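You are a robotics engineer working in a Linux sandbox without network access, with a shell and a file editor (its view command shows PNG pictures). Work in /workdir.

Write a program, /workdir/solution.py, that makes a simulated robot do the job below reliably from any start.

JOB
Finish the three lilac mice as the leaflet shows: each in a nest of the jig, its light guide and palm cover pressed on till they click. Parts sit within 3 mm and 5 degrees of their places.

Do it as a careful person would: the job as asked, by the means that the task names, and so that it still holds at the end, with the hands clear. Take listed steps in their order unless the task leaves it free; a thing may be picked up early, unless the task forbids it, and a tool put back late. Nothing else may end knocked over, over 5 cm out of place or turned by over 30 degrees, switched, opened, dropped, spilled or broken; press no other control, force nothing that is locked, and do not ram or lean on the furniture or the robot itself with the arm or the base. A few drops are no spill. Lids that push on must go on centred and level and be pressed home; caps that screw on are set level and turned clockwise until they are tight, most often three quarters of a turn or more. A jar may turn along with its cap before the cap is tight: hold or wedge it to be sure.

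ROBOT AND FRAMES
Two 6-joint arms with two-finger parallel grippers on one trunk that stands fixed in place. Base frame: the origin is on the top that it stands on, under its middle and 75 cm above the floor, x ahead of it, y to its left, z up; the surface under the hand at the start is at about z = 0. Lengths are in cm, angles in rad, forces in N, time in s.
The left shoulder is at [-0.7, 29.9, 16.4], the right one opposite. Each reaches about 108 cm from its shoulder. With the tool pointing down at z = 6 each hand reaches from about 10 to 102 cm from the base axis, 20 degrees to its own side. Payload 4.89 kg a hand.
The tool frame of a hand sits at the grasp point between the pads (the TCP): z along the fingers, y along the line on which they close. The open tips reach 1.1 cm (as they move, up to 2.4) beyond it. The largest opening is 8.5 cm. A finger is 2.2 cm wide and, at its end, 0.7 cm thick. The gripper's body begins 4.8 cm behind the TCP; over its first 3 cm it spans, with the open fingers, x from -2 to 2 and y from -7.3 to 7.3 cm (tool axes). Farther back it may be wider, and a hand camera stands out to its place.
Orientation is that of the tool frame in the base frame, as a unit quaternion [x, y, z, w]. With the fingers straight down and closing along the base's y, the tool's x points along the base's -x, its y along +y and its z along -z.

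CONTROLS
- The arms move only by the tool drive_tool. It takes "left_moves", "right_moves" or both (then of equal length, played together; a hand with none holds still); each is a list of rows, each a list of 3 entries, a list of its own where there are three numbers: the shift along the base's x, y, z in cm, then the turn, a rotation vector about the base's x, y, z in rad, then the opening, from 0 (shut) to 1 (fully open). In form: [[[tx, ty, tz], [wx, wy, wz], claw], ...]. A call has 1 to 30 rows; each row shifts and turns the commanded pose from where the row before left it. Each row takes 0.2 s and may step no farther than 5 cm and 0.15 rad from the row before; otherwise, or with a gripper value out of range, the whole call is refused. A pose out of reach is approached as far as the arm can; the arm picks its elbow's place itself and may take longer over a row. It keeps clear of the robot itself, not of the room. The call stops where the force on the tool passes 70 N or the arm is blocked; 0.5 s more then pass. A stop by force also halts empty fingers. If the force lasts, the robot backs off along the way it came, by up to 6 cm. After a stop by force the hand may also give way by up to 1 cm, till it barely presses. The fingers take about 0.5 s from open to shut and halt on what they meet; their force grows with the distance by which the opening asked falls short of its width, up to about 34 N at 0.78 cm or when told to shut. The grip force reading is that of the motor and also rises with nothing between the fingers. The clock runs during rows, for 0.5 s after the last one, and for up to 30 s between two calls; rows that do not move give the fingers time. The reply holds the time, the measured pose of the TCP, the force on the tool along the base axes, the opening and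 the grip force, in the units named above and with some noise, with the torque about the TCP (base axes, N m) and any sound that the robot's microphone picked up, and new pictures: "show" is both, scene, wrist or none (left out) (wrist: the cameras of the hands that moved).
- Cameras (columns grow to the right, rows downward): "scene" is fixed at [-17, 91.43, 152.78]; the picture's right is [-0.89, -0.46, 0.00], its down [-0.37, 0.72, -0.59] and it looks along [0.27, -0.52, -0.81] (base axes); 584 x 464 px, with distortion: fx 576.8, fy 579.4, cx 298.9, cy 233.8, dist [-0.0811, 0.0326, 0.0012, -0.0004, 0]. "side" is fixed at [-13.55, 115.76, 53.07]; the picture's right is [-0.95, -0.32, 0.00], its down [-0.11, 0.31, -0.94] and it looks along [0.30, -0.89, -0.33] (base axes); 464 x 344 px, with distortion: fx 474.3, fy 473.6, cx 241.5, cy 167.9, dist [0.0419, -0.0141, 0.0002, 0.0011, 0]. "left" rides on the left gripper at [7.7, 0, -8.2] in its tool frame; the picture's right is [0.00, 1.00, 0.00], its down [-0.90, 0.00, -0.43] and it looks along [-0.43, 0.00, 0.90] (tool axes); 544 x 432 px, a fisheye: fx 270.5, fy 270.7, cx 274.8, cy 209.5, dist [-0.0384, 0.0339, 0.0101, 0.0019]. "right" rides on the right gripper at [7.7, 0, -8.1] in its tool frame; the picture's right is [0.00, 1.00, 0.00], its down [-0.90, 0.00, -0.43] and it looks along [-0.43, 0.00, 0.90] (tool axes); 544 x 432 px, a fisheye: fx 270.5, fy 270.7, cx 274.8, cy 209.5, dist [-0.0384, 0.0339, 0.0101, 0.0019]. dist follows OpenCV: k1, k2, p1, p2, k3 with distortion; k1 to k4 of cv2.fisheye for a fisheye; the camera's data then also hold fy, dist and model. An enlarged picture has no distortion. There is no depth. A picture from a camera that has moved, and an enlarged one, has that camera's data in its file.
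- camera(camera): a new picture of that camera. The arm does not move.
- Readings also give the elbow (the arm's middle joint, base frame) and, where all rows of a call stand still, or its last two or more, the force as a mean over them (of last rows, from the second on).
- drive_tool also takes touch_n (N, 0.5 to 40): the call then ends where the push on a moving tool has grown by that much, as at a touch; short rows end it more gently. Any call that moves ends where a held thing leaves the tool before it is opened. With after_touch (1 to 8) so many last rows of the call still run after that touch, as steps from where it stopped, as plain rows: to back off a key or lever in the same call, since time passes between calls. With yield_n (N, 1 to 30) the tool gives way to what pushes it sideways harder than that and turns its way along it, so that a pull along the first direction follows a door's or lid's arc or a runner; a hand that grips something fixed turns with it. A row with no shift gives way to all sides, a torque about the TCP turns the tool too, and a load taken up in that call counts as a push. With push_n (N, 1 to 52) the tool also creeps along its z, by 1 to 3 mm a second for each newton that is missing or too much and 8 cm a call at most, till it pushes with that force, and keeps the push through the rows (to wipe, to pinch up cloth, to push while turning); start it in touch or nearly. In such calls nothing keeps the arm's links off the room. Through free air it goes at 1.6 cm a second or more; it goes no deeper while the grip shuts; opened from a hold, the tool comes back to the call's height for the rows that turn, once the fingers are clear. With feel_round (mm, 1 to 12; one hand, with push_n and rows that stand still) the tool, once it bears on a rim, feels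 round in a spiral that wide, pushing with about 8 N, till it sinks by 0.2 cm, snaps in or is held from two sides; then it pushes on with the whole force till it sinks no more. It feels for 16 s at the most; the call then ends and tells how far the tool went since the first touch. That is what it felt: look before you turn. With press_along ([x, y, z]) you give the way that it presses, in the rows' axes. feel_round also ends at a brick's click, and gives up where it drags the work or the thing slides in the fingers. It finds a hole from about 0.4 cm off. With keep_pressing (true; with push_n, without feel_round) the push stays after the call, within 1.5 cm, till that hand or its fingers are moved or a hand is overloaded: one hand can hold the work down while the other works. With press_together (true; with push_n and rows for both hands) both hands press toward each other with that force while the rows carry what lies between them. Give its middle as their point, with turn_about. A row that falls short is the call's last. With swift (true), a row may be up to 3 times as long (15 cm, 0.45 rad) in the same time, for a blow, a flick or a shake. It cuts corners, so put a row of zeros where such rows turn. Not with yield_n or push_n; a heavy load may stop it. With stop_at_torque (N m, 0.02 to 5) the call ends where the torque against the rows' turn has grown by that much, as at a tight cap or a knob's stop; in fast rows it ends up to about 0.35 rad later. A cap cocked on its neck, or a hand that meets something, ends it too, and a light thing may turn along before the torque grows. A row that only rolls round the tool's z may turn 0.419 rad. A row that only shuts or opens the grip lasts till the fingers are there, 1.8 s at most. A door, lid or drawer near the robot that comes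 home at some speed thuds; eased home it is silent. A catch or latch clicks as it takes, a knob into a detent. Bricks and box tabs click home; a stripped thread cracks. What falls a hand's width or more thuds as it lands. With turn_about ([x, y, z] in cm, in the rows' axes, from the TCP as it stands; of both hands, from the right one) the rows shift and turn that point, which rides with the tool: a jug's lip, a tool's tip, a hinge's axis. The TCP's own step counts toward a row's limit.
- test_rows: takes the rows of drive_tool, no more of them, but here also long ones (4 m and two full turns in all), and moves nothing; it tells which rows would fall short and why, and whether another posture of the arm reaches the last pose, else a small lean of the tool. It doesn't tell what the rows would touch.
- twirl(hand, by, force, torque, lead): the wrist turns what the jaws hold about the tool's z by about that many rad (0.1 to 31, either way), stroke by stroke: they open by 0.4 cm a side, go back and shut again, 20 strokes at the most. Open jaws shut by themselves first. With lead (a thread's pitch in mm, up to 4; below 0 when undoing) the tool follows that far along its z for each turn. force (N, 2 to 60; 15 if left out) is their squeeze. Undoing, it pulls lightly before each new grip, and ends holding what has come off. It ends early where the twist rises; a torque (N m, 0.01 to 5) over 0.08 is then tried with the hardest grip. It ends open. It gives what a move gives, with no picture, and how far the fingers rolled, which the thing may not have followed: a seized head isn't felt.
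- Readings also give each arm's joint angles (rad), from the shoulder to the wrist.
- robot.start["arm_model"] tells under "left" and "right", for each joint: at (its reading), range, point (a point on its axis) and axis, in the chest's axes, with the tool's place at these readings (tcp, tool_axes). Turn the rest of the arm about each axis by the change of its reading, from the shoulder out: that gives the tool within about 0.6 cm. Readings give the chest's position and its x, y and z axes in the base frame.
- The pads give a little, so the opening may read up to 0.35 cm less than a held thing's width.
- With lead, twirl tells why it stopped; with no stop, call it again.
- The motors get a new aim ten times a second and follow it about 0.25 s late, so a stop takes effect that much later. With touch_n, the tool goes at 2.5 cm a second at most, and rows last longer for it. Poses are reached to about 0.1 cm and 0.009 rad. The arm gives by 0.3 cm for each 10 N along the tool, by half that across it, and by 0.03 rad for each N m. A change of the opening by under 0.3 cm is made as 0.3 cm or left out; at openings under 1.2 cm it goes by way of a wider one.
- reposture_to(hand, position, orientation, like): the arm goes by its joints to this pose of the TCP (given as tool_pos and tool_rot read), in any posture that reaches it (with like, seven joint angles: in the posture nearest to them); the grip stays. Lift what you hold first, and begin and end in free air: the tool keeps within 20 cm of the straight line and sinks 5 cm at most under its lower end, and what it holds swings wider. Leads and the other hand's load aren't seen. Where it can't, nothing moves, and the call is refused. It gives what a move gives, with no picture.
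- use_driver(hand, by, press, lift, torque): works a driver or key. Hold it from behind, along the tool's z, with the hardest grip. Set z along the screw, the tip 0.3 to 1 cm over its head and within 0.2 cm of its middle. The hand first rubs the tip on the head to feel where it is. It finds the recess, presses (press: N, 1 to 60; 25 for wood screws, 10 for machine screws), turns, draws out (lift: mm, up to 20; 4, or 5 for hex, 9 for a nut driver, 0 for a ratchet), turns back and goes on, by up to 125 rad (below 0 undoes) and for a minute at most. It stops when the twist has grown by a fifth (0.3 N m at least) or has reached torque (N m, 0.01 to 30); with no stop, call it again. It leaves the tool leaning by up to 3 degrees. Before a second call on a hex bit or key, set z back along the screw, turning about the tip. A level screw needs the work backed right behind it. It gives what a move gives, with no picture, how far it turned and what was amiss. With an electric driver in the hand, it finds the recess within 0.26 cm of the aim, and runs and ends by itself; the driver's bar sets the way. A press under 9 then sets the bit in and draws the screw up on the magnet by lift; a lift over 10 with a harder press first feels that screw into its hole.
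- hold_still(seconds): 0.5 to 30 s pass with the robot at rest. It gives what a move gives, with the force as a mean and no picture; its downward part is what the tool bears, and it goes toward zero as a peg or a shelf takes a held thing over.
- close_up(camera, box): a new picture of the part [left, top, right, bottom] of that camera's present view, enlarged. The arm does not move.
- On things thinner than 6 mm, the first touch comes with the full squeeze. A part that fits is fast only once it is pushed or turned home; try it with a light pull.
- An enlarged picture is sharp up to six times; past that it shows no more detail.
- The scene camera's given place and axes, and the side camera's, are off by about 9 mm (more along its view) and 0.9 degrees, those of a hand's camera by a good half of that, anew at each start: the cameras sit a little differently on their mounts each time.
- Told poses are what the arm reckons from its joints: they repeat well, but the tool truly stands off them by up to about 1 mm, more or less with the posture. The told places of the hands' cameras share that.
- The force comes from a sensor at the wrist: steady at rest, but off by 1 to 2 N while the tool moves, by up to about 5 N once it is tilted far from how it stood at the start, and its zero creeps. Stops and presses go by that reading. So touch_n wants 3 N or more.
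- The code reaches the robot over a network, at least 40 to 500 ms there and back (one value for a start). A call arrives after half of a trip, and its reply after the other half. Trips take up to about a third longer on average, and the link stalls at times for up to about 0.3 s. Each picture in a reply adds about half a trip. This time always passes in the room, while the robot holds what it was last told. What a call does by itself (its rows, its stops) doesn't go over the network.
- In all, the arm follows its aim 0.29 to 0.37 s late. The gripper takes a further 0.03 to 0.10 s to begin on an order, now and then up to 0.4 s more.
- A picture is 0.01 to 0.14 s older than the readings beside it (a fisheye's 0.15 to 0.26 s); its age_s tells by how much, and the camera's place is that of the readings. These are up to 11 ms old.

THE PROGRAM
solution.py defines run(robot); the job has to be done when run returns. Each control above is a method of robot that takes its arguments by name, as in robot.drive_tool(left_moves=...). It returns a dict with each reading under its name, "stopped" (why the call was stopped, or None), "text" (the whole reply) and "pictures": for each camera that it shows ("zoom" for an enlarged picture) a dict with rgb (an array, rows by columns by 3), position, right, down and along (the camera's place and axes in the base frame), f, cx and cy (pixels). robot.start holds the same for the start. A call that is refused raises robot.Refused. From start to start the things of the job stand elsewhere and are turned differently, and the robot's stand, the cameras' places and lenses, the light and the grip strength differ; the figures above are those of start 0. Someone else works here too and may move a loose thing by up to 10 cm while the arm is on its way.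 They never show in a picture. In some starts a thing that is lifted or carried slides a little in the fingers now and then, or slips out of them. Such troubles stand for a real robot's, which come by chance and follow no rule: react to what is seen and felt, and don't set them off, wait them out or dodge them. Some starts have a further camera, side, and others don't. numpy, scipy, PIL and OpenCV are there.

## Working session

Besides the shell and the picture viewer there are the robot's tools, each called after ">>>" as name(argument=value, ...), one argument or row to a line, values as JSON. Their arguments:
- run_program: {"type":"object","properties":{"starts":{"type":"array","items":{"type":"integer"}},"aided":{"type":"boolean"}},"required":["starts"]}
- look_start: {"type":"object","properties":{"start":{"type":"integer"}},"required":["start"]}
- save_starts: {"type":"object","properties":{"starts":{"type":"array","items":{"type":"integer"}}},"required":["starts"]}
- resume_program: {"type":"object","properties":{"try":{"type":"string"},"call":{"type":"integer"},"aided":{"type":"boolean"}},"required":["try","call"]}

Start 0 reads:
time: 0.0
left_tool_pos: [47.35, 3.65, 29.45]
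left_tool_rot: [-0.001, 1.0, 0.0, 0.0]
left_ft_force: [0.0, 0.0, 0.0]
left_torque: [0.0, 0.0, 0.0]
left_width: 8.5
left_grasp_force: 0.1
left_joint angles: [0.508, 0.138, 0.0, 1.557, 1.696, 1.571, 0.508]
left_elbow: [10.78, 38.5, 58.51]
right_tool_pos: [43.41, -43.03, 25.25]
right_tool_rot: [-0.001, 1.0, -0.001, 0.001]
right_ft_force: [0.0, 0.0, 0.0]
right_torque: [0.0, 0.0, 0.0]
right_width: 8.5
right_grasp_force: 0.1
right_joint angles: [-0.393, -0.326, 0.0, 2.082, 1.758, 1.571, -0.394]
right_elbow: [-6.29, -36.09, 56.7]
chest position: [-0.0, 0.02, 16.41]
chest axes: [[1.0, 0.0004, 0.0], [-0.0004, 1.0, 0.0], [0.0, 0.0, 1.0]]
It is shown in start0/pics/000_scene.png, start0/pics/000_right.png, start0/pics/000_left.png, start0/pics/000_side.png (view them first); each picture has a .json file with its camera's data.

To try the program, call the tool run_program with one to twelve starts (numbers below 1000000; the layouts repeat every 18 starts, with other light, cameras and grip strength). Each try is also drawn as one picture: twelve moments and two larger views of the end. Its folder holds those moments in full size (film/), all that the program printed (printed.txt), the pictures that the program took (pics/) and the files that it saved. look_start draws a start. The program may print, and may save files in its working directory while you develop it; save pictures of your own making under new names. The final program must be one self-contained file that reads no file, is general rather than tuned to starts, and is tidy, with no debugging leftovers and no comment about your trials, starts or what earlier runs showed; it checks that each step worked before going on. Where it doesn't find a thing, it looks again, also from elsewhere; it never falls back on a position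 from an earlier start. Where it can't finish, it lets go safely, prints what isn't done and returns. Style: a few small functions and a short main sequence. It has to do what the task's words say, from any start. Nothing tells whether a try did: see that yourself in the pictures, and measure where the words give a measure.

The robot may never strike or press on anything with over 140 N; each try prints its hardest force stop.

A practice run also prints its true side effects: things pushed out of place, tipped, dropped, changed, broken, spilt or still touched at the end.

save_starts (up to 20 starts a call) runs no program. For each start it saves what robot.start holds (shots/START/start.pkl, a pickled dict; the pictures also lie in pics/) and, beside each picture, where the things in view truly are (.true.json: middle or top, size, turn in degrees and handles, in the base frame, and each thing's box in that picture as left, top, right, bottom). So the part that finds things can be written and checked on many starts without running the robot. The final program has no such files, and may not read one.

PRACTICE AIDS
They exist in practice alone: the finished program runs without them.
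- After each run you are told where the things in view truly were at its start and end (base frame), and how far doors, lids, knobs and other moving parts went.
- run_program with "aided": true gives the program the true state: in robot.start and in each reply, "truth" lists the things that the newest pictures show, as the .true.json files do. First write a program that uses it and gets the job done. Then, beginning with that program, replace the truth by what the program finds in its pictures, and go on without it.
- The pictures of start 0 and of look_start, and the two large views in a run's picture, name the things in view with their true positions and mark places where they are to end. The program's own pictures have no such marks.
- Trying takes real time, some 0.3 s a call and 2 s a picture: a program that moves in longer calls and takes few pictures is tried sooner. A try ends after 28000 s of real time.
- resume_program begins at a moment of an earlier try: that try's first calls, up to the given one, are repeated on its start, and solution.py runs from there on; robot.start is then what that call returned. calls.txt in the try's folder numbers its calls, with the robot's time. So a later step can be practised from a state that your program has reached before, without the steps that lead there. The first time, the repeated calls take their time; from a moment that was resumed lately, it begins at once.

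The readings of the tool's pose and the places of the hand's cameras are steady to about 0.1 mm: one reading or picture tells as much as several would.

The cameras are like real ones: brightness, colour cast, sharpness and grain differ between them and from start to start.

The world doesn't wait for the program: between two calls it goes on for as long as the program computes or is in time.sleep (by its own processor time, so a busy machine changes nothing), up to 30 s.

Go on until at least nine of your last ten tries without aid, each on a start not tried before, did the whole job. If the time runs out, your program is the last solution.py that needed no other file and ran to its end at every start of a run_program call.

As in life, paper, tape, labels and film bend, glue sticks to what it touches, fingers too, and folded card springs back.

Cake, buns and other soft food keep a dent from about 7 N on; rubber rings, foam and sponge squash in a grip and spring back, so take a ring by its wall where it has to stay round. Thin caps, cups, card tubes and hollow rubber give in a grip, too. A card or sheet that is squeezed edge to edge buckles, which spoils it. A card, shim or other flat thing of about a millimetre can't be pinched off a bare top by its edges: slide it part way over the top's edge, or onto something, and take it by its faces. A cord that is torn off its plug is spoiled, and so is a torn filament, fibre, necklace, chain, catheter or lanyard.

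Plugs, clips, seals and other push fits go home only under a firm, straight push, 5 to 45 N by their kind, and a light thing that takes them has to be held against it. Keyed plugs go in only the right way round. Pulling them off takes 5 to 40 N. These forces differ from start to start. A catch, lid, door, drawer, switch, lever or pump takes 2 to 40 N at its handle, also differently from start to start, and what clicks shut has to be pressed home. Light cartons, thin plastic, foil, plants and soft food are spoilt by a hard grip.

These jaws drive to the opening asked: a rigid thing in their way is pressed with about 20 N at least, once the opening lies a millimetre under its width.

```bash
cd /workdir; ls -laR . | head -50; cat start0/pics/*.json
```

```text
.:
total 16
drwxr-xr-x  4 agent agent 4096 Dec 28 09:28 .
drwxr-xr-x 22 root  root  4096 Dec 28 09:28 ..
drwxr-xr-x  2 agent agent 4096 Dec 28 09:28 pics
drwxr-xr-x  3 agent agent 4096 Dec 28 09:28 start0

./pics:
total 8
drwxr-xr-x 2 agent agent 4096 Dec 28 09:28 .
drwxr-xr-x 4 agent agent 4096 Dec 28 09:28 ..

./start0:
total 12
drwxr-xr-x 3 agent agent 4096 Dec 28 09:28 .
drwxr-xr-x 4 agent agent 4096 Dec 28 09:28 ..
drwxr-xr-x 2 agent agent 4096 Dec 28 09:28 pics

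./start0/pics:
total 1220
drwxr-xr-x 2 agent agent   4096 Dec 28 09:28 .
drwxr-xr-x 3 agent agent   4096 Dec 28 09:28 ..
-rw-r--r-- 1 agent agent    269 Jan  1  1970 000_left.json
-rw-r--r-- 1 agent agent 311356 Jan  1  1970 000_left.png
-rw-r--r-- 1 agent agent    270 Jan  1  1970 000_right.json
-rw-r--r-- 1 agent agent 288085 Jan  1  1970 000_right.png
-rw-r--r-- 1 agent agent    275 Jan  1  1970 000_scene.json
-rw-r--r-- 1 agent agent 352884 Jan  1  1970 000_scene.png
-rw-r--r-- 1 agent agent    274 Jan  1  1970 000_side.json
-rw-r--r-- 1 agent agent 260987 Jan  1  1970 000_side.png
{"position": [39.73, 3.58, 37.52], "right": [-0.0012, 1.0, -0.0008], "down": [0.9022, 0.0014, 0.4315], "along": [0.4315, -0.0002, -0.9022], "f": 270.5, "cx": 274.8, "cy": 209.5, "fy": 270.7, "dist": [-0.0384, 0.0339, 0.0101, 0.0019], "model": "fisheye", "age_s": 0.215}{"position": [35.75, -43.08, 33.36], "right": [-0.0019, 1.0, -0.0019], "down": [0.9016, 0.0025, 0.4325], "along": [0.4325, -0.001, -0.9016], "f": 270.5, "cx": 274.8, "cy": 209.5, "fy": 270.7, "dist": [-0.0384, 0.0339, 0.0101, 0.0019], "model": "fisheye", "age_s": 0.218}{"position": [-17.0, 91.43, 152.78], "right": [-0.8882, -0.4594, 0.0], "down": [-0.372, 0.7192, -0.5868], "along": [0.2696, -0.5212, -0.8097], "f": 576.8, "cx": 298.9, "cy": 233.8, "fy": 579.4, "dist": [-0.0811, 0.0326, 0.0012, -0.0004, 0], "model": "radial", "age_s": 0.117}{"position": [-13.55, 115.76, 53.07], "right": [-0.9474, -0.3199, 0.0], "down": [-0.1056, 0.3126, -0.944], "along": [0.302, -0.8944, -0.3299], "f": 474.3, "cx": 241.5, "cy": 167.9, "fy": 473.6, "dist": [0.0419, -0.0141, 0.0002, 0.0011, 0], "model": "radial", "age_s": 0.108}
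```

View /workdir/start0/pics/000_scene.png

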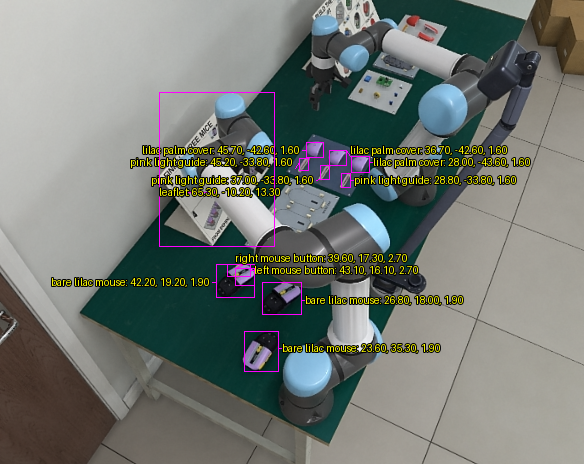

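View /workdir/start0/pics/000_right.png

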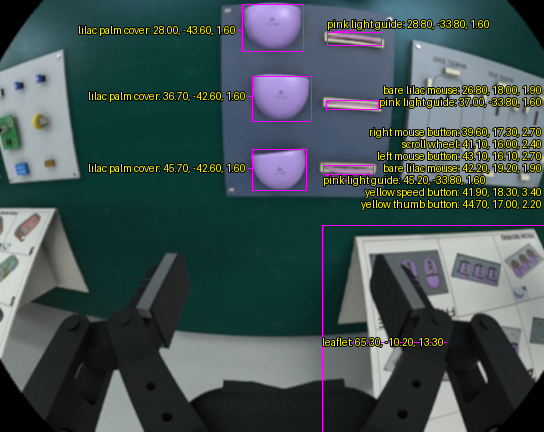

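View /workdir/start0/pics/000_left.png

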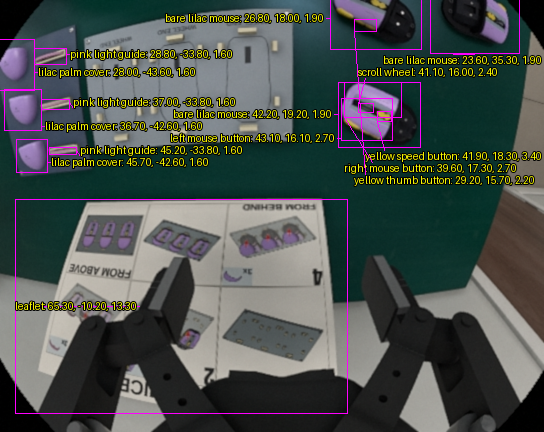

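View /workdir/start0/pics/000_side.png

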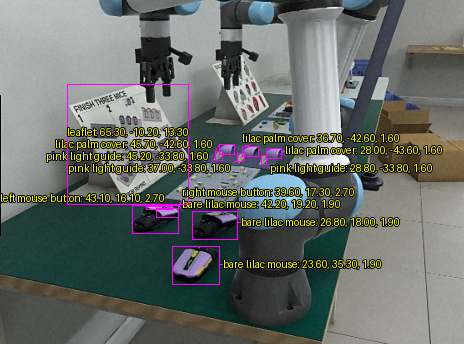

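>>> save_starts(
  starts=[0,1,2,3,4,5,6,7,8,9,10,11,12,13,14,15,16,17],
)

```text
shots/0: start.pkl, pics/000_scene.true.json, pics/000_right.true.json, pics/000_left.true.json, pics/000_side.true.json
shots/1: start.pkl, pics/000_scene.true.json, pics/000_right.true.json, pics/000_left.true.json, pics/000_side.true.json
shots/2: start.pkl, pics/000_scene.true.json, pics/000_right.true.json, pics/000_left.true.json, pics/000_side.true.json
shots/3: start.pkl, pics/000_scene.true.json, pics/000_right.true.json, pics/000_left.true.json, pics/000_side.true.json
shots/4: start.pkl, pics/000_scene.true.json, pics/000_right.true.json, pics/000_left.true.json, pics/000_side.true.json
shots/5: start.pkl, pics/000_scene.true.json, pics/000_right.true.json, pics/000_left.true.json, pics/000_side.true.json
shots/6: start.pkl, pics/000_scene.true.json, pics/000_right.true.json, pics/000_left.true.json, pics/000_side.true.json
shots/7: start.pkl, pics/000_scene.true.json, pics/000_right.true.json, pics/000_left.true.json, pics/000_side.true.json
shots/8: start.pkl, pics/000_scene.true.json, pics/000_right.true.json, pics/000_left.true.json, pics/000_side.true.json
shots/9: start.pkl, pics/000_scene.true.json, pics/000_right.true.json, pics/000_left.true.json, pics/000_side.true.json
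shots/10: start.pkl, pics/000_scene.true.json, pics/000_right.true.json, pics/000_left.true.json, pics/000_side.true.json
shots/11: start.pkl, pics/000_scene.true.json, pics/000_right.true.json, pics/000_left.true.json, pics/000_side.true.json
shots/12: start.pkl, pics/000_scene.true.json, pics/000_right.true.json, pics/000_left.true.json, pics/000_side.true.json
shots/13: start.pkl, pics/000_scene.true.json, pics/000_right.true.json, pics/000_left.true.json, pics/000_side.true.json
shots/14: start.pkl, pics/000_scene.true.json, pics/000_right.true.json, pics/000_left.true.json, pics/000_side.true.json
shots/15: start.pkl, pics/000_scene.true.json, pics/000_right.true.json, pics/000_left.true.json, pics/000_side.true.json
shots/16: start.pkl, pics/000_scene.true.json, pics/000_right.true.json, pics/000_left.true.json, pics/000_side.true.json
shots/17: start.pkl, pics/000_scene.true.json, pics/000_right.true.json, pics/000_left.true.json, pics/000_side.true.json
```

```bash
cd /workdir; ls -R shots | head -40; cat shots/0/pics/*.true.json; nproc; free -g; python3 -c "import cv2,scipy,numpy;print(cv2.__version__,scipy.__version__,numpy.__version__)"; pip list 2>/dev/null
```

```text
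shots:
0
1
10
11
12
13
14
15
16
17
2
3
4
5
6
7
8
9

shots/0:
pics
start.pkl

shots/0/pics:
000_left.json
000_left.png
000_left.true.json
000_right.json
000_right.png
000_right.true.json
000_scene.json
000_scene.png
000_scene.true.json
000_side.json
000_side.png
000_side.true.json

shots/1:
pics
{"time_s": 0.0, "things": [{"name": "bare lilac mouse", "centre": [26.8, 18.0, 1.9], "size": [6.6, 12.6, 3.9], "yaw": -22.0, "tilt": 0, "foot_top_z": [0.0, 3.9], "box": [330, -17, 421, 49]}, {"name": "bare lilac mouse", "centre": [42.2, 19.2, 1.9], "size": [6.6, 12.6, 3.9], "yaw": -19.0, "tilt": 0, "foot_top_z": [0.0, 3.9], "box": [338, 82, 420, 147]}, {"name": "bare lilac mouse", "centre": [23.6, 35.3, 1.9], "size": [6.6, 12.6, 3.9], "yaw": 176.0, "tilt": 0, "foot_top_z": [0.0, 3.9], "box": [430, -23, 519, 53]}, {"name": "pink light guide", "centre": [28.8, -33.8, 1.6], "size": [6.5, 0.4, 2.3], "yaw": -90.0, "tilt": 0, "foot_top_z": [0.4, 2.8], "box": [34, 48, 66, 64]}, {"name": "lilac palm cover", "centre": [28.0, -43.6, 1.6], "size": [6.6, 4.9, 3.1], "yaw": -89.0, "tilt": 9, "foot_top_z": [-0.3, 3.5], "box": [-10, 39, 34, 90]}, {"name": "pink light guide", "centre": [37.0, -33.8, 1.6], "size": [6.5, 0.4, 2.3], "yaw": -90.0, "tilt": 0, "foot_top_z": [0.4, 2.8], "box": [41, 99, 69, 109]}, {"name": "lilac palm cover", "centre": [36.7, -42.6, 1.6], "size": [6.6, 4.9, 3.1], "yaw": -92.0, "tilt": 9, "foot_top_z": [-0.3, 3.5], "box": [4, 89, 41, 130]}, {"name": "pink light guide", "centre": [45.2, -33.8, 1.6], "size": [6.5, 0.4, 2.3], "yaw": -90.0, "tilt": 0, "foot_top_z": [0.4, 2.8], "box": [49, 147, 76, 154]}, {"name": "lilac palm cover", "centre": [45.7, -42.6, 1.6], "size": [6.6, 4.9, 3.1], "yaw": -82.0, "tilt": 9, "foot_top_z": [-0.3, 3.5], "box": [16, 139, 47, 172]}, {"name": "left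 mouse button", "centre": [43.1, 16.1, 2.7], "handles": [[42.3, 14.7, 2.7]], "moves": "turns", "axis": [0.94, -0.33, 0.0], "pivot": [42.3, 19.5, 3.4], "now": -0.0, "shut_open": [0.0, 1.0], "box": [341, 98, 392, 140]}, {"name": "yellow speed button", "centre": [41.9, 18.3, 3.4], "moves": "slides", "axis": [0.0, 0.0, -1.0], "now": -0.0, "shut_open": [0.0, 0.1], "box": [377, 111, 391, 121]}, {"name": "scroll wheel", "centre": [41.1, 16.0, 2.4], "moves": "turns", "axis": [0.94, -0.33, 0.0], "pivot": [41.1, 16.0, 2.4], "now": -0.0, "shut_open": [0.0, 360.0], "box": [358, 103, 373, 112]}, {"name": "yellow thumb button", "centre": [44.7, 17.0, 2.2], "moves": "slides", "axis": [-0.94, 0.33, 0.0], "now": -0.0, "shut_open": [0.0, 0.1]}, {"name": "leaflet", "centre": [65.3, -10.2, 13.3], "size": [42.0, 19.3, 26.5], "yaw": -90.0, "tilt": 0, "foot_top_z": [0.0, 26.5], "box": [15, 199, 347, 413]}, {"name": "right mouse button", "centre": [39.6, 17.3, 2.7], "handles": [[39.3, 15.7, 2.7]], "moves": "turns", "axis": [0.94, -0.33, 0.0], "pivot": [42.3, 19.5, 3.4], "now": -0.0, "shut_open": [0.0, 1.0], "box": [344, 82, 401, 117]}, {"name": "yellow thumb button", "centre": [29.2, 15.7, 2.2], "moves": "slides", "axis": [-0.93, 0.37, 0.0], "now": -0.0, "shut_open": [0.0, 0.1], "box": [354, 19, 376, 31]}]}{"time_s": 0.0, "things": [{"name": "bare lilac mouse", "centre": [26.8, 18.0, 1.9], "size": [6.6, 12.6, 3.9], "yaw": -22.0, "tilt": 0, "foot_top_z": [0.0, 3.9], "box": [573, 78, 581, 101]}, {"name": "bare lilac mouse", "centre": [42.2, 19.2, 1.9], "size": [6.6, 12.6, 3.9], "yaw": -19.0, "tilt": 0, "foot_top_z": [0.0, 3.9], "box": [557, 145, 592, 193]}, {"name": "bare lilac mouse", "centre": [23.6, 35.3, 1.9], "size": [6.6, 12.6, 3.9], "yaw": 176.0, "tilt": 0, "foot_top_z": [0.0, 3.9]}, {"name":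 "pink light guide", "centre": [28.8, -33.8, 1.6], "size": [6.5, 0.4, 2.3], "yaw": -90.0, "tilt": 0, "foot_top_z": [0.4, 2.8], "box": [327, 32, 381, 45]}, {"name": "lilac palm cover", "centre": [28.0, -43.6, 1.6], "size": [6.6, 4.9, 3.1], "yaw": -89.0, "tilt": 9, "foot_top_z": [-0.3, 3.5], "box": [242, 4, 303, 51]}, {"name": "pink light guide", "centre": [37.0, -33.8, 1.6], "size": [6.5, 0.4, 2.3], "yaw": -90.0, "tilt": 0, "foot_top_z": [0.4, 2.8], "box": [326, 100, 378, 109]}, {"name": "lilac palm cover", "centre": [36.7, -42.6, 1.6], "size": [6.6, 4.9, 3.1], "yaw": -92.0, "tilt": 9, "foot_top_z": [-0.3, 3.5], "box": [252, 76, 311, 121]}, {"name": "pink light guide", "centre": [45.2, -33.8, 1.6], "size": [6.5, 0.4, 2.3], "yaw": -90.0, "tilt": 0, "foot_top_z": [0.4, 2.8], "box": [323, 165, 373, 174]}, {"name": "lilac palm cover", "centre": [45.7, -42.6, 1.6], "size": [6.6, 4.9, 3.1], "yaw": -82.0, "tilt": 9, "foot_top_z": [-0.3, 3.5], "box": [252, 149, 306, 190]}, {"name": "left mouse button", "centre": [43.1, 16.1, 2.7], "handles": [[42.3, 14.7, 2.7]], "moves": "turns", "axis": [0.94, -0.33, 0.0], "pivot": [42.3, 19.5, 3.4], "now": -0.0, "shut_open": [0.0, 1.0], "box": [563, 159, 588, 189]}, {"name": "yellow speed button", "centre": [41.9, 18.3, 3.4], "moves": "slides", "axis": [0.0, 0.0, -1.0], "now": -0.0, "shut_open": [0.0, 0.1], "box": [583, 170, 589, 178]}, {"name": "scroll wheel", "centre": [41.1, 16.0, 2.4], "moves": "turns", "axis": [0.94, -0.33, 0.0], "pivot": [41.1, 16.0, 2.4], "now": -0.0, "shut_open": [0.0, 360.0], "box": [575, 164, 583, 172]}, {"name": "yellow thumb button", "centre": [44.7, 17.0, 2.2], "moves": "slides", "axis": [-0.94, 0.33, 0.0], "now": -0.0, "shut_open": [0.0, 0.1], "box": [569, 182, 577, 188]}, {"name": "leaflet", "centre": [65.3, -10.2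, 13.3], "size": [42.0, 19.3, 26.5], "yaw": -90.0, "tilt": 0, "foot_top_z": [0.0, 26.5], "box": [322, 225, 592, 463]}, {"name": "right mouse button", "centre": [39.6, 17.3, 2.7], "handles": [[39.3, 15.7, 2.7]], "moves": "turns", "axis": [0.94, -0.33, 0.0], "pivot": [42.3, 19.5, 3.4], "now": -0.0, "shut_open": [0.0, 1.0], "box": [569, 148, 591, 174]}, {"name": "yellow thumb button", "centre": [29.2, 15.7, 2.2], "moves": "slides", "axis": [-0.93, 0.37, 0.0], "now": -0.0, "shut_open": [0.0, 0.1]}]}{"time_s": 0.0, "things": [{"name": "bare lilac mouse", "centre": [26.8, 18.0, 1.9], "size": [6.6, 12.6, 3.9], "yaw": -22.0, "tilt": 0, "foot_top_z": [0.0, 3.9], "box": [262, 282, 301, 314]}, {"name": "bare lilac mouse", "centre": [42.2, 19.2, 1.9], "size": [6.6, 12.6, 3.9], "yaw": -19.0, "tilt": 0, "foot_top_z": [0.0, 3.9], "box": [216, 264, 254, 297]}, {"name": "bare lilac mouse", "centre": [23.6, 35.3, 1.9], "size": [6.6, 12.6, 3.9], "yaw": 176.0, "tilt": 0, "foot_top_z": [0.0, 3.9], "box": [244, 331, 278, 371]}, {"name": "pink light guide", "centre": [28.8, -33.8, 1.6], "size": [6.5, 0.4, 2.3], "yaw": -90.0, "tilt": 0, "foot_top_z": [0.4, 2.8], "box": [341, 173, 350, 187]}, {"name": "lilac palm cover", "centre": [28.0, -43.6, 1.6], "size": [6.6, 4.9, 3.1], "yaw": -89.0, "tilt": 9, "foot_top_z": [-0.3, 3.5], "box": [351, 156, 369, 172]}, {"name": "pink light guide", "centre": [37.0, -33.8, 1.6], "size": [6.5, 0.4, 2.3], "yaw": -90.0, "tilt": 0, "foot_top_z": [0.4, 2.8], "box": [320, 165, 329, 179]}, {"name": "lilac palm cover", "centre": [36.7, -42.6, 1.6], "size": [6.6, 4.9, 3.1], "yaw": -92.0, "tilt": 9, "foot_top_z": [-0.3, 3.5], "box": [329, 150, 346, 165]}, {"name": "pink light guide", "centre": [45.2, -33.8, 1.6], "size": [6.5, 0.4, 2.3], "yaw": -90.0, "tilt": 0, "foot_top_z":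 [0.4, 2.8], "box": [299, 158, 308, 170]}, {"name": "lilac palm cover", "centre": [45.7, -42.6, 1.6], "size": [6.6, 4.9, 3.1], "yaw": -82.0, "tilt": 9, "foot_top_z": [-0.3, 3.5], "box": [306, 142, 323, 157]}, {"name": "left mouse button", "centre": [43.1, 16.1, 2.7], "handles": [[42.3, 14.7, 2.7]], "moves": "turns", "axis": [0.94, -0.33, 0.0], "pivot": [42.3, 19.5, 3.4], "now": -0.0, "shut_open": [0.0, 1.0], "box": [227, 264, 250, 276]}, {"name": "yellow speed button", "centre": [41.9, 18.3, 3.4], "moves": "slides", "axis": [0.0, 0.0, -1.0], "now": -0.0, "shut_open": [0.0, 0.1]}, {"name": "scroll wheel", "centre": [41.1, 16.0, 2.4], "moves": "turns", "axis": [0.94, -0.33, 0.0], "pivot": [41.1, 16.0, 2.4], "now": -0.0, "shut_open": [0.0, 360.0]}, {"name": "yellow thumb button", "centre": [44.7, 17.0, 2.2], "moves": "slides", "axis": [-0.94, 0.33, 0.0], "now": -0.0, "shut_open": [0.0, 0.1]}, {"name": "leaflet", "centre": [65.3, -10.2, 13.3], "size": [42.0, 19.3, 26.5], "yaw": -90.0, "tilt": 0, "foot_top_z": [0.0, 26.5], "box": [159, 92, 274, 246]}, {"name": "right mouse button", "centre": [39.6, 17.3, 2.7], "handles": [[39.3, 15.7, 2.7]], "moves": "turns", "axis": [0.94, -0.33, 0.0], "pivot": [42.3, 19.5, 3.4], "now": -0.0, "shut_open": [0.0, 1.0], "box": [235, 268, 254, 285]}, {"name": "yellow thumb button", "centre": [29.2, 15.7, 2.2], "moves": "slides", "axis": [-0.93, 0.37, 0.0], "now": -0.0, "shut_open": [0.0, 0.1]}]}{"time_s": 0.0, "things": [{"name": "bare lilac mouse", "centre": [26.8, 18.0, 1.9], "size": [6.6, 12.6, 3.9], "yaw": -22.0, "tilt": 0, "foot_top_z": [0.0, 3.9], "box": [192, 211, 237, 239]}, {"name": "bare lilac mouse", "centre": [42.2, 19.2, 1.9], "size": [6.6, 12.6, 3.9], "yaw": -19.0, "tilt": 0, "foot_top_z": [0.0, 3.9], "box": [132, 205, 178, 233]},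 {"name": "bare lilac mouse", "centre": [23.6, 35.3, 1.9], "size": [6.6, 12.6, 3.9], "yaw": 176.0, "tilt": 0, "foot_top_z": [0.0, 3.9], "box": [172, 246, 219, 284]}, {"name": "pink light guide", "centre": [28.8, -33.8, 1.6], "size": [6.5, 0.4, 2.3], "yaw": -90.0, "tilt": 0, "foot_top_z": [0.4, 2.8], "box": [261, 155, 266, 164]}, {"name": "lilac palm cover", "centre": [28.0, -43.6, 1.6], "size": [6.6, 4.9, 3.1], "yaw": -89.0, "tilt": 9, "foot_top_z": [-0.3, 3.5], "box": [266, 148, 281, 158]}, {"name": "pink light guide", "centre": [37.0, -33.8, 1.6], "size": [6.5, 0.4, 2.3], "yaw": -90.0, "tilt": 0, "foot_top_z": [0.4, 2.8], "box": [237, 153, 244, 161]}, {"name": "lilac palm cover", "centre": [36.7, -42.6, 1.6], "size": [6.6, 4.9, 3.1], "yaw": -92.0, "tilt": 9, "foot_top_z": [-0.3, 3.5], "box": [242, 146, 258, 156]}, {"name": "pink light guide", "centre": [45.2, -33.8, 1.6], "size": [6.5, 0.4, 2.3], "yaw": -90.0, "tilt": 0, "foot_top_z": [0.4, 2.8], "box": [215, 151, 222, 160]}, {"name": "lilac palm cover", "centre": [45.7, -42.6, 1.6], "size": [6.6, 4.9, 3.1], "yaw": -82.0, "tilt": 9, "foot_top_z": [-0.3, 3.5], "box": [219, 144, 234, 154]}, {"name": "left mouse button", "centre": [43.1, 16.1, 2.7], "handles": [[42.3, 14.7, 2.7]], "moves": "turns", "axis": [0.94, -0.33, 0.0], "pivot": [42.3, 19.5, 3.4], "now": -0.0, "shut_open": [0.0, 1.0], "box": [146, 206, 172, 209]}, {"name": "yellow speed button", "centre": [41.9, 18.3, 3.4], "moves": "slides", "axis": [0.0, 0.0, -1.0], "now": -0.0, "shut_open": [0.0, 0.1]}, {"name": "scroll wheel", "centre": [41.1, 16.0, 2.4], "moves": "turns", "axis": [0.94, -0.33, 0.0], "pivot": [41.1, 16.0, 2.4], "now": -0.0, "shut_open": [0.0, 360.0]}, {"name": "yellow thumb button", "centre": [44.7, 17.0, 2.2], "moves": "slides", "axis": [-0.94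, 0.33, 0.0], "now": -0.0, "shut_open": [0.0, 0.1]}, {"name": "leaflet", "centre": [65.3, -10.2, 13.3], "size": [42.0, 19.3, 26.5], "yaw": -90.0, "tilt": 0, "foot_top_z": [0.0, 26.5], "box": [67, 84, 188, 204]}, {"name": "right mouse button", "centre": [39.6, 17.3, 2.7], "handles": [[39.3, 15.7, 2.7]], "moves": "turns", "axis": [0.94, -0.33, 0.0], "pivot": [42.3, 19.5, 3.4], "now": -0.0, "shut_open": [0.0, 1.0], "box": [156, 208, 178, 217]}, {"name": "yellow thumb button", "centre": [29.2, 15.7, 2.2], "moves": "slides", "axis": [-0.93, 0.37, 0.0], "now": -0.0, "shut_open": [0.0, 0.1]}]}2
               total        used        free      shared  buff/cache   available
Mem:               3           0           3           0           0           3
Swap:              0           0           0
4.12.0 1.16.1 2.3.5
```

```bash
cd /workdir; mkdir -p v; cat > mont.py <<'E'
import sys,cv2,numpy as np
def mont(files,out,cols,scale=1.0,labels=None):
    ims=[cv2.imread(f) if isinstance(f,str) else f for f in files]
    ims=[cv2.resize(i,None,fx=scale,fy=scale,interpolation=cv2.INTER_CUBIC if scale>1 else cv2.INTER_AREA) for i in ims]
    h=max(i.shape[0] for i in ims);w=max(i.shape[1] for i in ims)
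    rows=(len(ims)+cols-1)//cols
    M=np.zeros((rows*h,cols*w,3),np.uint8)
    for k,i in enumerate(ims):
        M[k//cols*h:k//cols*h+i.shape[0],k%cols*w:k%cols*w+i.shape[1]]=i
        t=labels[k] if labels else (files[k][-28:] if isinstance(files[k],str) else str(k))
        cv2.putText(M,t,(k%cols*w+3,k//cols*h+14),0,0.45,(0,255,255),1)
    cv2.imwrite(out,M)
if __name__=='__main__':
    mont(sys.argv[4:],sys.argv[1],int(sys.argv[2]),float(sys.argv[3]))
E
python3 mont.py v/a.png 3 1 shots/{0,1,2,3,4,5,6,7,8}/pics/000_scene.png;python3 mont.py v/b.png 3 1 shots/{9,10,11,12,13,14,15,16,17}/pics/000_scene.png
python3 - <<'E'
import pickle,json,glob
for s in range(18):
    d=pickle.load(open(f'shots/{s}/start.pkl','rb'))
    if s==0:
        for k,v in d.items():
            if k!='pictures': print(k,repr(v)[:1800])
        print({k:list(v) for k,v in d['pictures'].items()})
    T={}
    for f in glob.glob(f'shots/{s}/pics/*.true.json'):
        for t in json.load(open(f))['things']:
            if 'size' in t: T[(t['name'],tuple(t['centre']))]=t
    print(s,d['left_tool_pos'],d['right_tool_pos'],list(d['pictures']))
    for k in sorted(T): print('   ',k[0][:12],k[1],T[k]['yaw'],T[k]['size'] if s<3 else '',end=';')
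    print()
E
```

```text
stopped None
text 'time: 0.0\nleft_tool_pos: [47.35, 3.65, 29.45]\nleft_tool_rot: [-0.001, 1.0, 0.0, 0.0]\nleft_ft_force: [0.0, 0.0, 0.0]\nleft_torque: [0.0, 0.0, 0.0]\nleft_width: 8.5\nleft_grasp_force: 0.1\nleft_joint angles: [0.508, 0.138, 0.0, 1.557, 1.696, 1.571, 0.508]\nleft_elbow: [10.78, 38.5, 58.51]\nright_tool_pos: [43.41, -43.03, 25.25]\nright_tool_rot: [-0.001, 1.0, -0.001, 0.001]\nright_ft_force: [0.0, 0.0, 0.0]\nright_torque: [0.0, 0.0, 0.0]\nright_width: 8.5\nright_grasp_force: 0.1\nright_joint angles: [-0.393, -0.326, 0.0, 2.082, 1.758, 1.571, -0.394]\nright_elbow: [-6.29, -36.09, 56.7]\nchest position: [-0.0, 0.02, 16.41]\nchest axes: [[1.0, 0.0004, 0.0], [-0.0004, 1.0, 0.0], [0.0, 0.0, 1.0]]'
time 0.0
left_tool_pos [47.35, 3.65, 29.45]
left_tool_rot [-0.001, 1.0, 0.0, 0.0]
left_ft_force [0.0, 0.0, 0.0]
left_torque [0.0, 0.0, 0.0]
left_width 8.5
left_grasp_force 0.1
left_joint angles [0.508, 0.138, 0.0, 1.557, 1.696, 1.571, 0.508]
left_elbow [10.78, 38.5, 58.51]
right_tool_pos [43.41, -43.03, 25.25]
right_tool_rot [-0.001, 1.0, -0.001, 0.001]
right_ft_force [0.0, 0.0, 0.0]
right_torque [0.0, 0.0, 0.0]
right_width 8.5
right_grasp_force 0.1
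right_joint angles [-0.393, -0.326, 0.0, 2.082, 1.758, 1.571, -0.394]
right_elbow [-6.29, -36.09, 56.7]
chest position [-0.0, 0.02, 16.41]
chest axes [[1.0, 0.0004, 0.0], [-0.0004, 1.0, 0.0], [0.0, 0.0, 1.0]]
arm_model {'left': {'at': [0.50807, 0.1384, 0.0, 1.55631, 1.69576, 1.57062, 0.50859], 'range': [[-2.96706, 2.96706], [-1.65806, 1.95477], [0.0, 0.0], [0.03491, 2.86234], [-1.15192, 4.76475], [-2.96706, 2.96706], [-3.05433, 3.05433]], 'point': [[6.0, 42.0, 0.0], [-0.71, 29.94, 0.0], [-0.71, 29.94, 0.0], [10.78, 38.54, 42.1], [44.77, 19.61, 37.25], [38.59, 8.52, 37.25], [47.34, 3.64, 27.26]], 'axis': [[0.0, 0.0, -1.0], [0.4865, 0.8737, 0.0], [0.0, 0.0, 0.0], [0.4865, 0.8737, 0.0], [-0.4865, -0.8737, 0.0], [0.8737, -0.4865, 0.001], [-0.0007, 0.0007, 1.0]], 'slides': [False, False, False, False, False, False, False], 'tcp': [47.35, 3.63, 13.06], 'tool_axes': [[-1.0, -0.0006, -0.0007], [-0.0006, 1.0, -0.0007], [0.0007, -0.0007, -1.0]]}, 'right': {'at': [-0.3934, -0.32707, 0.0, 2.0827, 1.75807, 1.57167, -0.39427], 'range': [[-2.96706, 2.96706], [-1.65806, 1.95477], [0.0, 0.0], [0.03491, 2.86234], [-1.15192, 4.76475], [-2.96706, 2.96706], [-3.05433, 3.05433]], 'point': [[6.0, -42.0, 0.0], [11.29, -29.25, 0.0], [11.29, -29.25, 0.0], [-6.34, -36.12, 40.25], [29.25, -50.89, 33.05], [34.12, -39.16, 33.05], [43.37, -43.01, 23.07]], 'axis': [[0.0, 0.0, 1.0], [0.3834, 0.9236, 0.0], [0.0, 0.0, 0.0], [0.3834, 0.9236, 0.0], [-0.3834, -0.9236, 0.0], [-0.9236, 0.3834, -0.0025], [0.002, -0.0017, -1.0]], 'slides': [False, False, False, False, False, False, False], 'tcp': [43.4, -43.04, 8.87], 'tool_axes': [[-1.0, -0.0009, -0.002], [-0.0009, 1.0, -0.0017], [0.002, -0.0017, -1.0]]}}
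{'scene': ['position', 'right', 'down', 'along', 'f', 'cx', 'cy', 'fy', 'dist', 'model', 'age_s', 'rgb'], 'right': ['position', 'right', 'down', 'along', 'f', 'cx', 'cy', 'fy', 'dist', 'model', 'age_s', 'rgb'], 'left': ['position', 'right', 'down', 'along', 'f', 'cx', 'cy', 'fy', 'dist', 'model', 'age_s', 'rgb'], 'side': ['position', 'right', 'down', 'along', 'f', 'cx', 'cy', 'fy', 'dist', 'model', 'age_s', 'rgb']}
0 [47.35, 3.65, 29.45] [43.41, -43.03, 25.25] ['scene', 'right', 'left', 'side']
    bare lilac m (23.6, 35.3, 1.9) 176.0 [6.6, 12.6, 3.9];    bare lilac m (26.8, 18.0, 1.9) -22.0 [6.6, 12.6, 3.9];    bare lilac m (42.2, 19.2, 1.9) -19.0 [6.6, 12.6, 3.9];    leaflet (65.3, -10.2, 13.3) -90.0 [42.0, 19.3, 26.5];    lilac palm c (28.0, -43.6, 1.6) -89.0 [6.6, 4.9, 3.1];    lilac palm c (36.7, -42.6, 1.6) -92.0 [6.6, 4.9, 3.1];    lilac palm c (45.7, -42.6, 1.6) -82.0 [6.6, 4.9, 3.1];    pink light g (28.8, -33.8, 1.6) -90.0 [6.5, 0.4, 2.3];    pink light g (37.0, -33.8, 1.6) -90.0 [6.5, 0.4, 2.3];    pink light g (45.2, -33.8, 1.6) -90.0 [6.5, 0.4, 2.3];
1 [55.19, 10.29, 24.24] [59.15, -41.92, 26.54] ['scene', 'right', 'left', 'side']
    bare lilac m (18.2, 31.6, 1.9) 66.0 [6.6, 12.6, 3.9];    bare lilac m (31.9, 17.0, 1.9) -62.0 [6.6, 12.6, 3.9];    bare lilac m (37.8, 37.4, 1.9) 176.0 [6.6, 12.6, 3.9];    leaflet (58.0, -10.0, 13.3) -82.0 [42.0, 19.3, 26.5];    lilac palm c (24.5, -37.3, 1.6) -87.0 [6.6, 4.9, 3.1];    lilac palm c (31.9, -37.4, 1.6) -93.0 [6.6, 4.9, 3.1];    lilac palm c (39.4, -38.0, 1.6) -83.0 [6.6, 4.9, 3.1];    pink light g (23.8, -28.8, 1.6) -90.0 [6.5, 0.4, 2.3];    pink light g (32.0, -28.8, 1.6) -90.0 [6.5, 0.4, 2.3];    pink light g (40.2, -28.8, 1.6) -90.0 [6.5, 0.4, 2.3];
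2 [55.83, 5.62, 28.22] [45.17, -39.97, 28.53] ['scene', 'right', 'left', 'side']
    bare lilac m (13.8, 1.0, 1.9) -28.0 [6.6, 12.6, 3.9];    bare lilac m (30.1, 35.3, 1.9) -69.0 [6.6, 12.6, 3.9];    bare lilac m (49.9, 48.2, 1.9) 154.0 [6.6, 12.6, 3.9];    blue click s (29.5, -68.5, 1.6) -90.0 [0.6, 1.3, 0.7];    brass weight (43.0, -70.0, 0.8) -90.0 [2.0, 1.0, 0.8];    leaflet (65.5, -10.6, 13.3) -96.0 [42.0, 19.3, 26.5];    lilac palm c (29.3, -33.8, 1.6) -95.0 [6.6, 4.9, 3.1];    lilac palm c (36.9, -34.3, 1.6) -87.0 [6.6, 4.9, 3.1];    lilac palm c (45.9, -33.3, 1.6) -92.0 [6.6, 4.9, 3.1];    pink light g (28.8, -23.8, 1.6) -90.0 [6.5, 0.4, 2.3];    pink light g (37.0, -23.8, 1.6) -90.0 [6.5, 0.4, 2.3];    pink light g (45.2, -23.8, 1.6) -90.0 [6.5, 0.4, 2.3];    yellow scrol (36.0, -69.5, 1.8) -90.0 [2.1, 2.4, 2.4];
3 [47.4, 2.83, 29.55] [46.97, -47.55, 32.6] ['scene', 'right', 'left', 'side']
    bare lilac m (21.3, 15.9, 1.9) -54.0 ;    bare lilac m (24.4, 29.7, 1.9) -86.0 ;    bare lilac m (44.5, 42.4, 1.9) -91.0 ;    brass weight (38.0, -75.0, 0.8) -90.0 ;    leaflet (55.9, 6.8, 13.3) -90.0 ;    lilac palm c (23.7, -39.3, 1.6) -95.0 ;    lilac palm c (32.2, -39.0, 1.6) -92.0 ;    lilac palm c (40.5, -38.0, 1.6) -76.0 ;    pink light g (23.8, -28.8, 1.6) -90.0 ;    pink light g (32.0, -28.8, 1.6) -90.0 ;    pink light g (40.2, -28.8, 1.6) -90.0 ;
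4 [52.7, 19.26, 32.93] [55.93, -28.93, 29.72] ['scene', 'right', 'left', 'side']
    bare lilac m (13.9, 3.5, 1.9) 29.0 ;    bare lilac m (30.3, 33.0, 1.9) -107.0 ;    bare lilac m (38.4, 47.7, 1.9) -143.0 ;    leaflet (65.6, 0.2, 13.3) -88.0 ;    lilac palm c (28.7, -34.3, 1.6) -95.0 ;    lilac palm c (36.8, -34.5, 1.6) -89.0 ;    lilac palm c (44.5, -33.2, 1.6) -87.0 ;    pink light g (28.8, -23.8, 1.6) -90.0 ;    pink light g (37.0, -23.8, 1.6) -90.0 ;    pink light g (45.2, -23.8, 1.6) -90.0 ;
5 [55.12, 10.58, 26.33] [64.22, -38.98, 29.94] ['scene', 'right', 'left', 'side']
    bare lilac m (23.6, 20.2, 1.9) 101.0 ;    bare lilac m (29.8, 38.5, 1.9) -84.0 ;    bare lilac m (48.1, 22.2, 1.9) -77.0 ;    leaflet (59.1, -6.7, 13.3) -95.0 ;    lilac palm c (22.5, -34.0, 1.6) -95.0 ;    lilac palm c (32.5, -33.3, 1.6) -87.0 ;    lilac palm c (40.7, -34.1, 1.6) -83.0 ;    pink light g (23.8, -23.8, 1.6) -90.0 ;    pink light g (32.0, -23.8, 1.6) -90.0 ;    pink light g (40.2, -23.8, 1.6) -90.0 ;
6 [56.07, -1.26, 33.71] [47.78, -49.58, 29.43] ['scene', 'right', 'left', 'side']
    bare lilac m (21.1, 11.2, 1.9) -70.0 ;    bare lilac m (21.5, 36.8, 1.9) -147.0 ;    bare lilac m (43.5, 16.3, 1.9) 135.0 ;    brass weight (43.0, -80.0, 0.8) -90.0 ;    leaflet (64.4, 3.4, 13.3) -91.0 ;    lilac palm c (27.8, -44.0, 1.6) -95.0 ;    lilac palm c (37.1, -43.4, 1.6) -79.0 ;    lilac palm c (45.2, -43.1, 1.6) -90.0 ;    pink light g (28.8, -33.8, 1.6) -90.0 ;    pink light g (37.0, -33.8, 1.6) -90.0 ;    pink light g (45.2, -33.8, 1.6) -90.0 ;
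7 [55.96, 4.8, 27.84] [46.39, -43.21, 24.73] ['scene', 'right', 'left', 'side']
    bare lilac m (23.0, 40.0, 1.9) 96.0 ;    bare lilac m (26.9, 20.9, 1.9) 124.0 ;    bare lilac m (53.9, 21.6, 1.9) 19.0 ;    leaflet (58.7, -10.1, 13.3) -81.0 ;    lilac palm c (23.5, -37.1, 1.6) -86.0 ;    lilac palm c (32.9, -37.2, 1.6) -89.0 ;    lilac palm c (40.6, -38.5, 1.6) -82.0 ;    pink light g (23.8, -28.8, 1.6) -90.0 ;    pink light g (32.0, -28.8, 1.6) -90.0 ;    pink light g (40.2, -28.8, 1.6) -90.0 ;
8 [45.94, 65.61, 31.63] [46.86, 7.59, 25.41] ['scene', 'right', 'left', 'side']
    bare lilac m (9.9, 24.9, 1.9) -47.0 ;    bare lilac m (14.9, 72.9, 1.9) -47.0 ;    bare lilac m (32.8, 61.5, 1.9) -82.0 ;    leaflet (58.0, 24.2, 13.3) -88.0 ;    lilac palm c (24.1, -8.0, 1.6) -93.0 ;    lilac palm c (31.3, -7.7, 1.6) -90.0 ;    lilac palm c (41.2, -7.2, 1.6) -88.0 ;    pink light g (23.8, 1.2, 1.6) -90.0 ;    pink light g (32.0, 1.2, 1.6) -90.0 ;    pink light g (40.2, 1.2, 1.6) -90.0 ;
9 [55.69, 6.72, 28.8] [54.31, -46.38, 25.01] ['scene', 'right', 'left', 'side']
    bare lilac m (21.9, 13.6, 1.9) 42.0 ;    bare lilac m (37.2, 25.2, 1.9) 151.0 ;    bare lilac m (44.7, 41.4, 1.9) 89.0 ;    leaflet (60.7, 1.7, 13.3) -85.0 ;    lilac palm c (29.0, -43.0, 1.6) -89.0 ;    lilac palm c (36.8, -42.8, 1.6) -99.0 ;    lilac palm c (44.5, -44.2, 1.6) -87.0 ;    pink light g (28.8, -33.8, 1.6) -90.0 ;    pink light g (37.0, -33.8, 1.6) -90.0 ;    pink light g (45.2, -33.8, 1.6) -90.0 ;
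10 [56.14, 1.84, 31.97] [54.06, -52.07, 25.88] ['scene', 'right', 'left', 'side']
    bare lilac m (14.1, 10.5, 1.9) -99.0 ;    bare lilac m (21.8, 36.2, 1.9) 137.0 ;    bare lilac m (42.6, 18.4, 1.9) 89.0 ;    brass weight (43.0, -80.0, 0.8) -90.0 ;    leaflet (63.3, -7.0, 13.3) -92.0 ;    lilac palm c (27.5, -42.8, 1.6) -94.0 ;    lilac palm c (37.8, -43.5, 1.6) -89.0 ;    lilac palm c (45.7, -42.6, 1.6) -86.0 ;    pink light g (28.8, -33.8, 1.6) -90.0 ;    pink light g (37.0, -33.8, 1.6) -90.0 ;    pink light g (45.2, -33.8, 1.6) -90.0 ;
11 [47.44, -1.9, 29.85] [56.07, -47.92, 33.21] ['scene', 'right', 'left', 'side']
    bare lilac m (33.0, 24.4, 1.9) 88.0 ;    bare lilac m (41.6, 11.8, 1.9) -82.0 ;    bare lilac m (53.5, 32.6, 1.9) -153.0 ;    leaflet (62.8, -10.9, 13.3) -84.0 ;    lilac palm c (29.2, -43.6, 1.6) -94.0 ;    lilac palm c (37.4, -43.7, 1.6) -83.0 ;    lilac palm c (45.5, -43.4, 1.6) -86.0 ;    pink light g (28.8, -33.8, 1.6) -90.0 ;    pink light g (37.0, -33.8, 1.6) -90.0 ;    pink light g (45.2, -33.8, 1.6) -90.0 ;
12 [38.81, -1.04, 33.96] [43.18, -40.86, 31.89] ['scene', 'right', 'left', 'side']
    bare lilac m (34.3, 25.1, 1.9) -80.0 ;    bare lilac m (41.5, 39.0, 1.9) -72.0 ;    bare lilac m (45.4, 12.5, 1.9) -81.0 ;    leaflet (64.5, -17.3, 13.3) -87.0 ;    lilac palm c (28.2, -42.4, 1.6) -92.0 ;    lilac palm c (35.5, -44.1, 1.6) -84.0 ;    lilac palm c (44.3, -43.0, 1.6) -60.0 ;    pink light g (28.8, -33.8, 1.6) -90.0 ;    pink light g (37.0, -33.8, 1.6) -90.0 ;    pink light g (45.2, -33.8, 1.6) -90.0 ;
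13 [57.2, 23.7, 25.78] [56.21, -32.83, 24.49] ['scene', 'right', 'left', 'side']
    bare lilac m (5.2, 18.4, 1.9) 88.0 ;    bare lilac m (21.7, 42.6, 1.9) -100.0 ;    bare lilac m (29.9, 54.7, 1.9) -75.0 ;    leaflet (56.2, 5.3, 13.3) -87.0 ;    lilac palm c (18.7, -29.3, 1.6) -95.0 ;    lilac palm c (26.1, -29.3, 1.6) -87.0 ;    lilac palm c (35.7, -29.2, 1.6) -85.0 ;    pink light g (18.8, -18.8, 1.6) -90.0 ;    pink light g (27.0, -18.8, 1.6) -90.0 ;    pink light g (35.2, -18.8, 1.6) -90.0 ;
14 [55.87, 4.87, 33.53] [60.46, -44.04, 29.48] ['scene', 'right', 'left', 'side']
    bare lilac m (10.9, 0.2, 1.9) -166.0 ;    bare lilac m (22.6, 37.0, 1.9) -35.0 ;    bare lilac m (41.3, 20.6, 1.9) 35.0 ;    leaflet (60.9, 0.9, 13.3) -95.0 ;    lilac palm c (22.7, -38.6, 1.6) -93.0 ;    lilac palm c (31.9, -39.3, 1.6) -87.0 ;    lilac palm c (40.3, -38.9, 1.6) -88.0 ;    pink light g (23.8, -28.8, 1.6) -90.0 ;    pink light g (32.0, -28.8, 1.6) -90.0 ;    pink light g (40.2, -28.8, 1.6) -90.0 ;
15 [64.26, 8.04, 26.85] [64.03, -48.34, 28.97] ['scene', 'right', 'left', 'side']
    bare lilac m (13.7, 26.8, 1.9) 94.0 ;    bare lilac m (34.0, 19.1, 1.9) -112.0 ;    bare lilac m (40.3, 39.0, 1.9) -158.0 ;    leaflet (54.0, -2.2, 13.3) -92.0 ;    lilac palm c (19.2, -39.2, 1.6) -94.0 ;    lilac palm c (27.4, -38.8, 1.6) -96.0 ;    lilac palm c (35.1, -39.3, 1.6) -84.0 ;    pink light g (27.0, -28.8, 1.6) -90.0 ;    pink light g (35.2, -28.8, 1.6) -90.0 ;
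16 [55.98, 3.73, 26.85] [58.57, -37.08, 24.63] ['scene', 'right', 'left', 'side']
    bare lilac m (13.8, 0.6, 1.9) 149.0 ;    bare lilac m (38.0, 27.1, 1.9) 159.0 ;    bare lilac m (39.6, 48.7, 1.9) -53.0 ;    brass weight (43.0, -70.0, 0.8) -90.0 ;    leaflet (60.5, 7.1, 13.3) -74.0 ;    lilac palm c (27.6, -34.0, 1.6) -96.0 ;    lilac palm c (35.9, -32.4, 1.6) -92.0 ;    lilac palm c (44.2, -33.5, 1.6) -105.0 ;    pink light g (28.8, -23.8, 1.6) -90.0 ;    pink light g (37.0, -23.8, 1.6) -90.0 ;    pink light g (45.2, -23.8, 1.6) -90.0 ;
17 [38.92, -1.02, 33.73] [37.22, -47.75, 26.78] ['scene', 'right', 'left', 'side']
    bare lilac m (13.2, -8.8, 1.9) -7.0 ;    bare lilac m (13.8, 26.4, 1.9) 74.0 ;    bare lilac m (35.2, 46.3, 1.9) 66.0 ;    blue click s (24.5, -73.5, 1.6) -90.0 ;    brass weight (38.0, -75.0, 0.8) -90.0 ;    leaflet (56.0, -9.3, 13.3) -81.0 ;    lilac palm c (23.5, -39.0, 1.6) -92.0 ;    lilac palm c (31.2, -37.1, 1.6) -94.0 ;    lilac palm c (38.9, -39.1, 1.6) -88.0 ;    pink light g (23.8, -28.8, 1.6) -90.0 ;    pink light g (32.0, -28.8, 1.6) -90.0 ;    pink light g (40.2, -28.8, 1.6) -90.0 ;    yellow scrol (31.0, -74.5, 1.8) -90.0 ;
```

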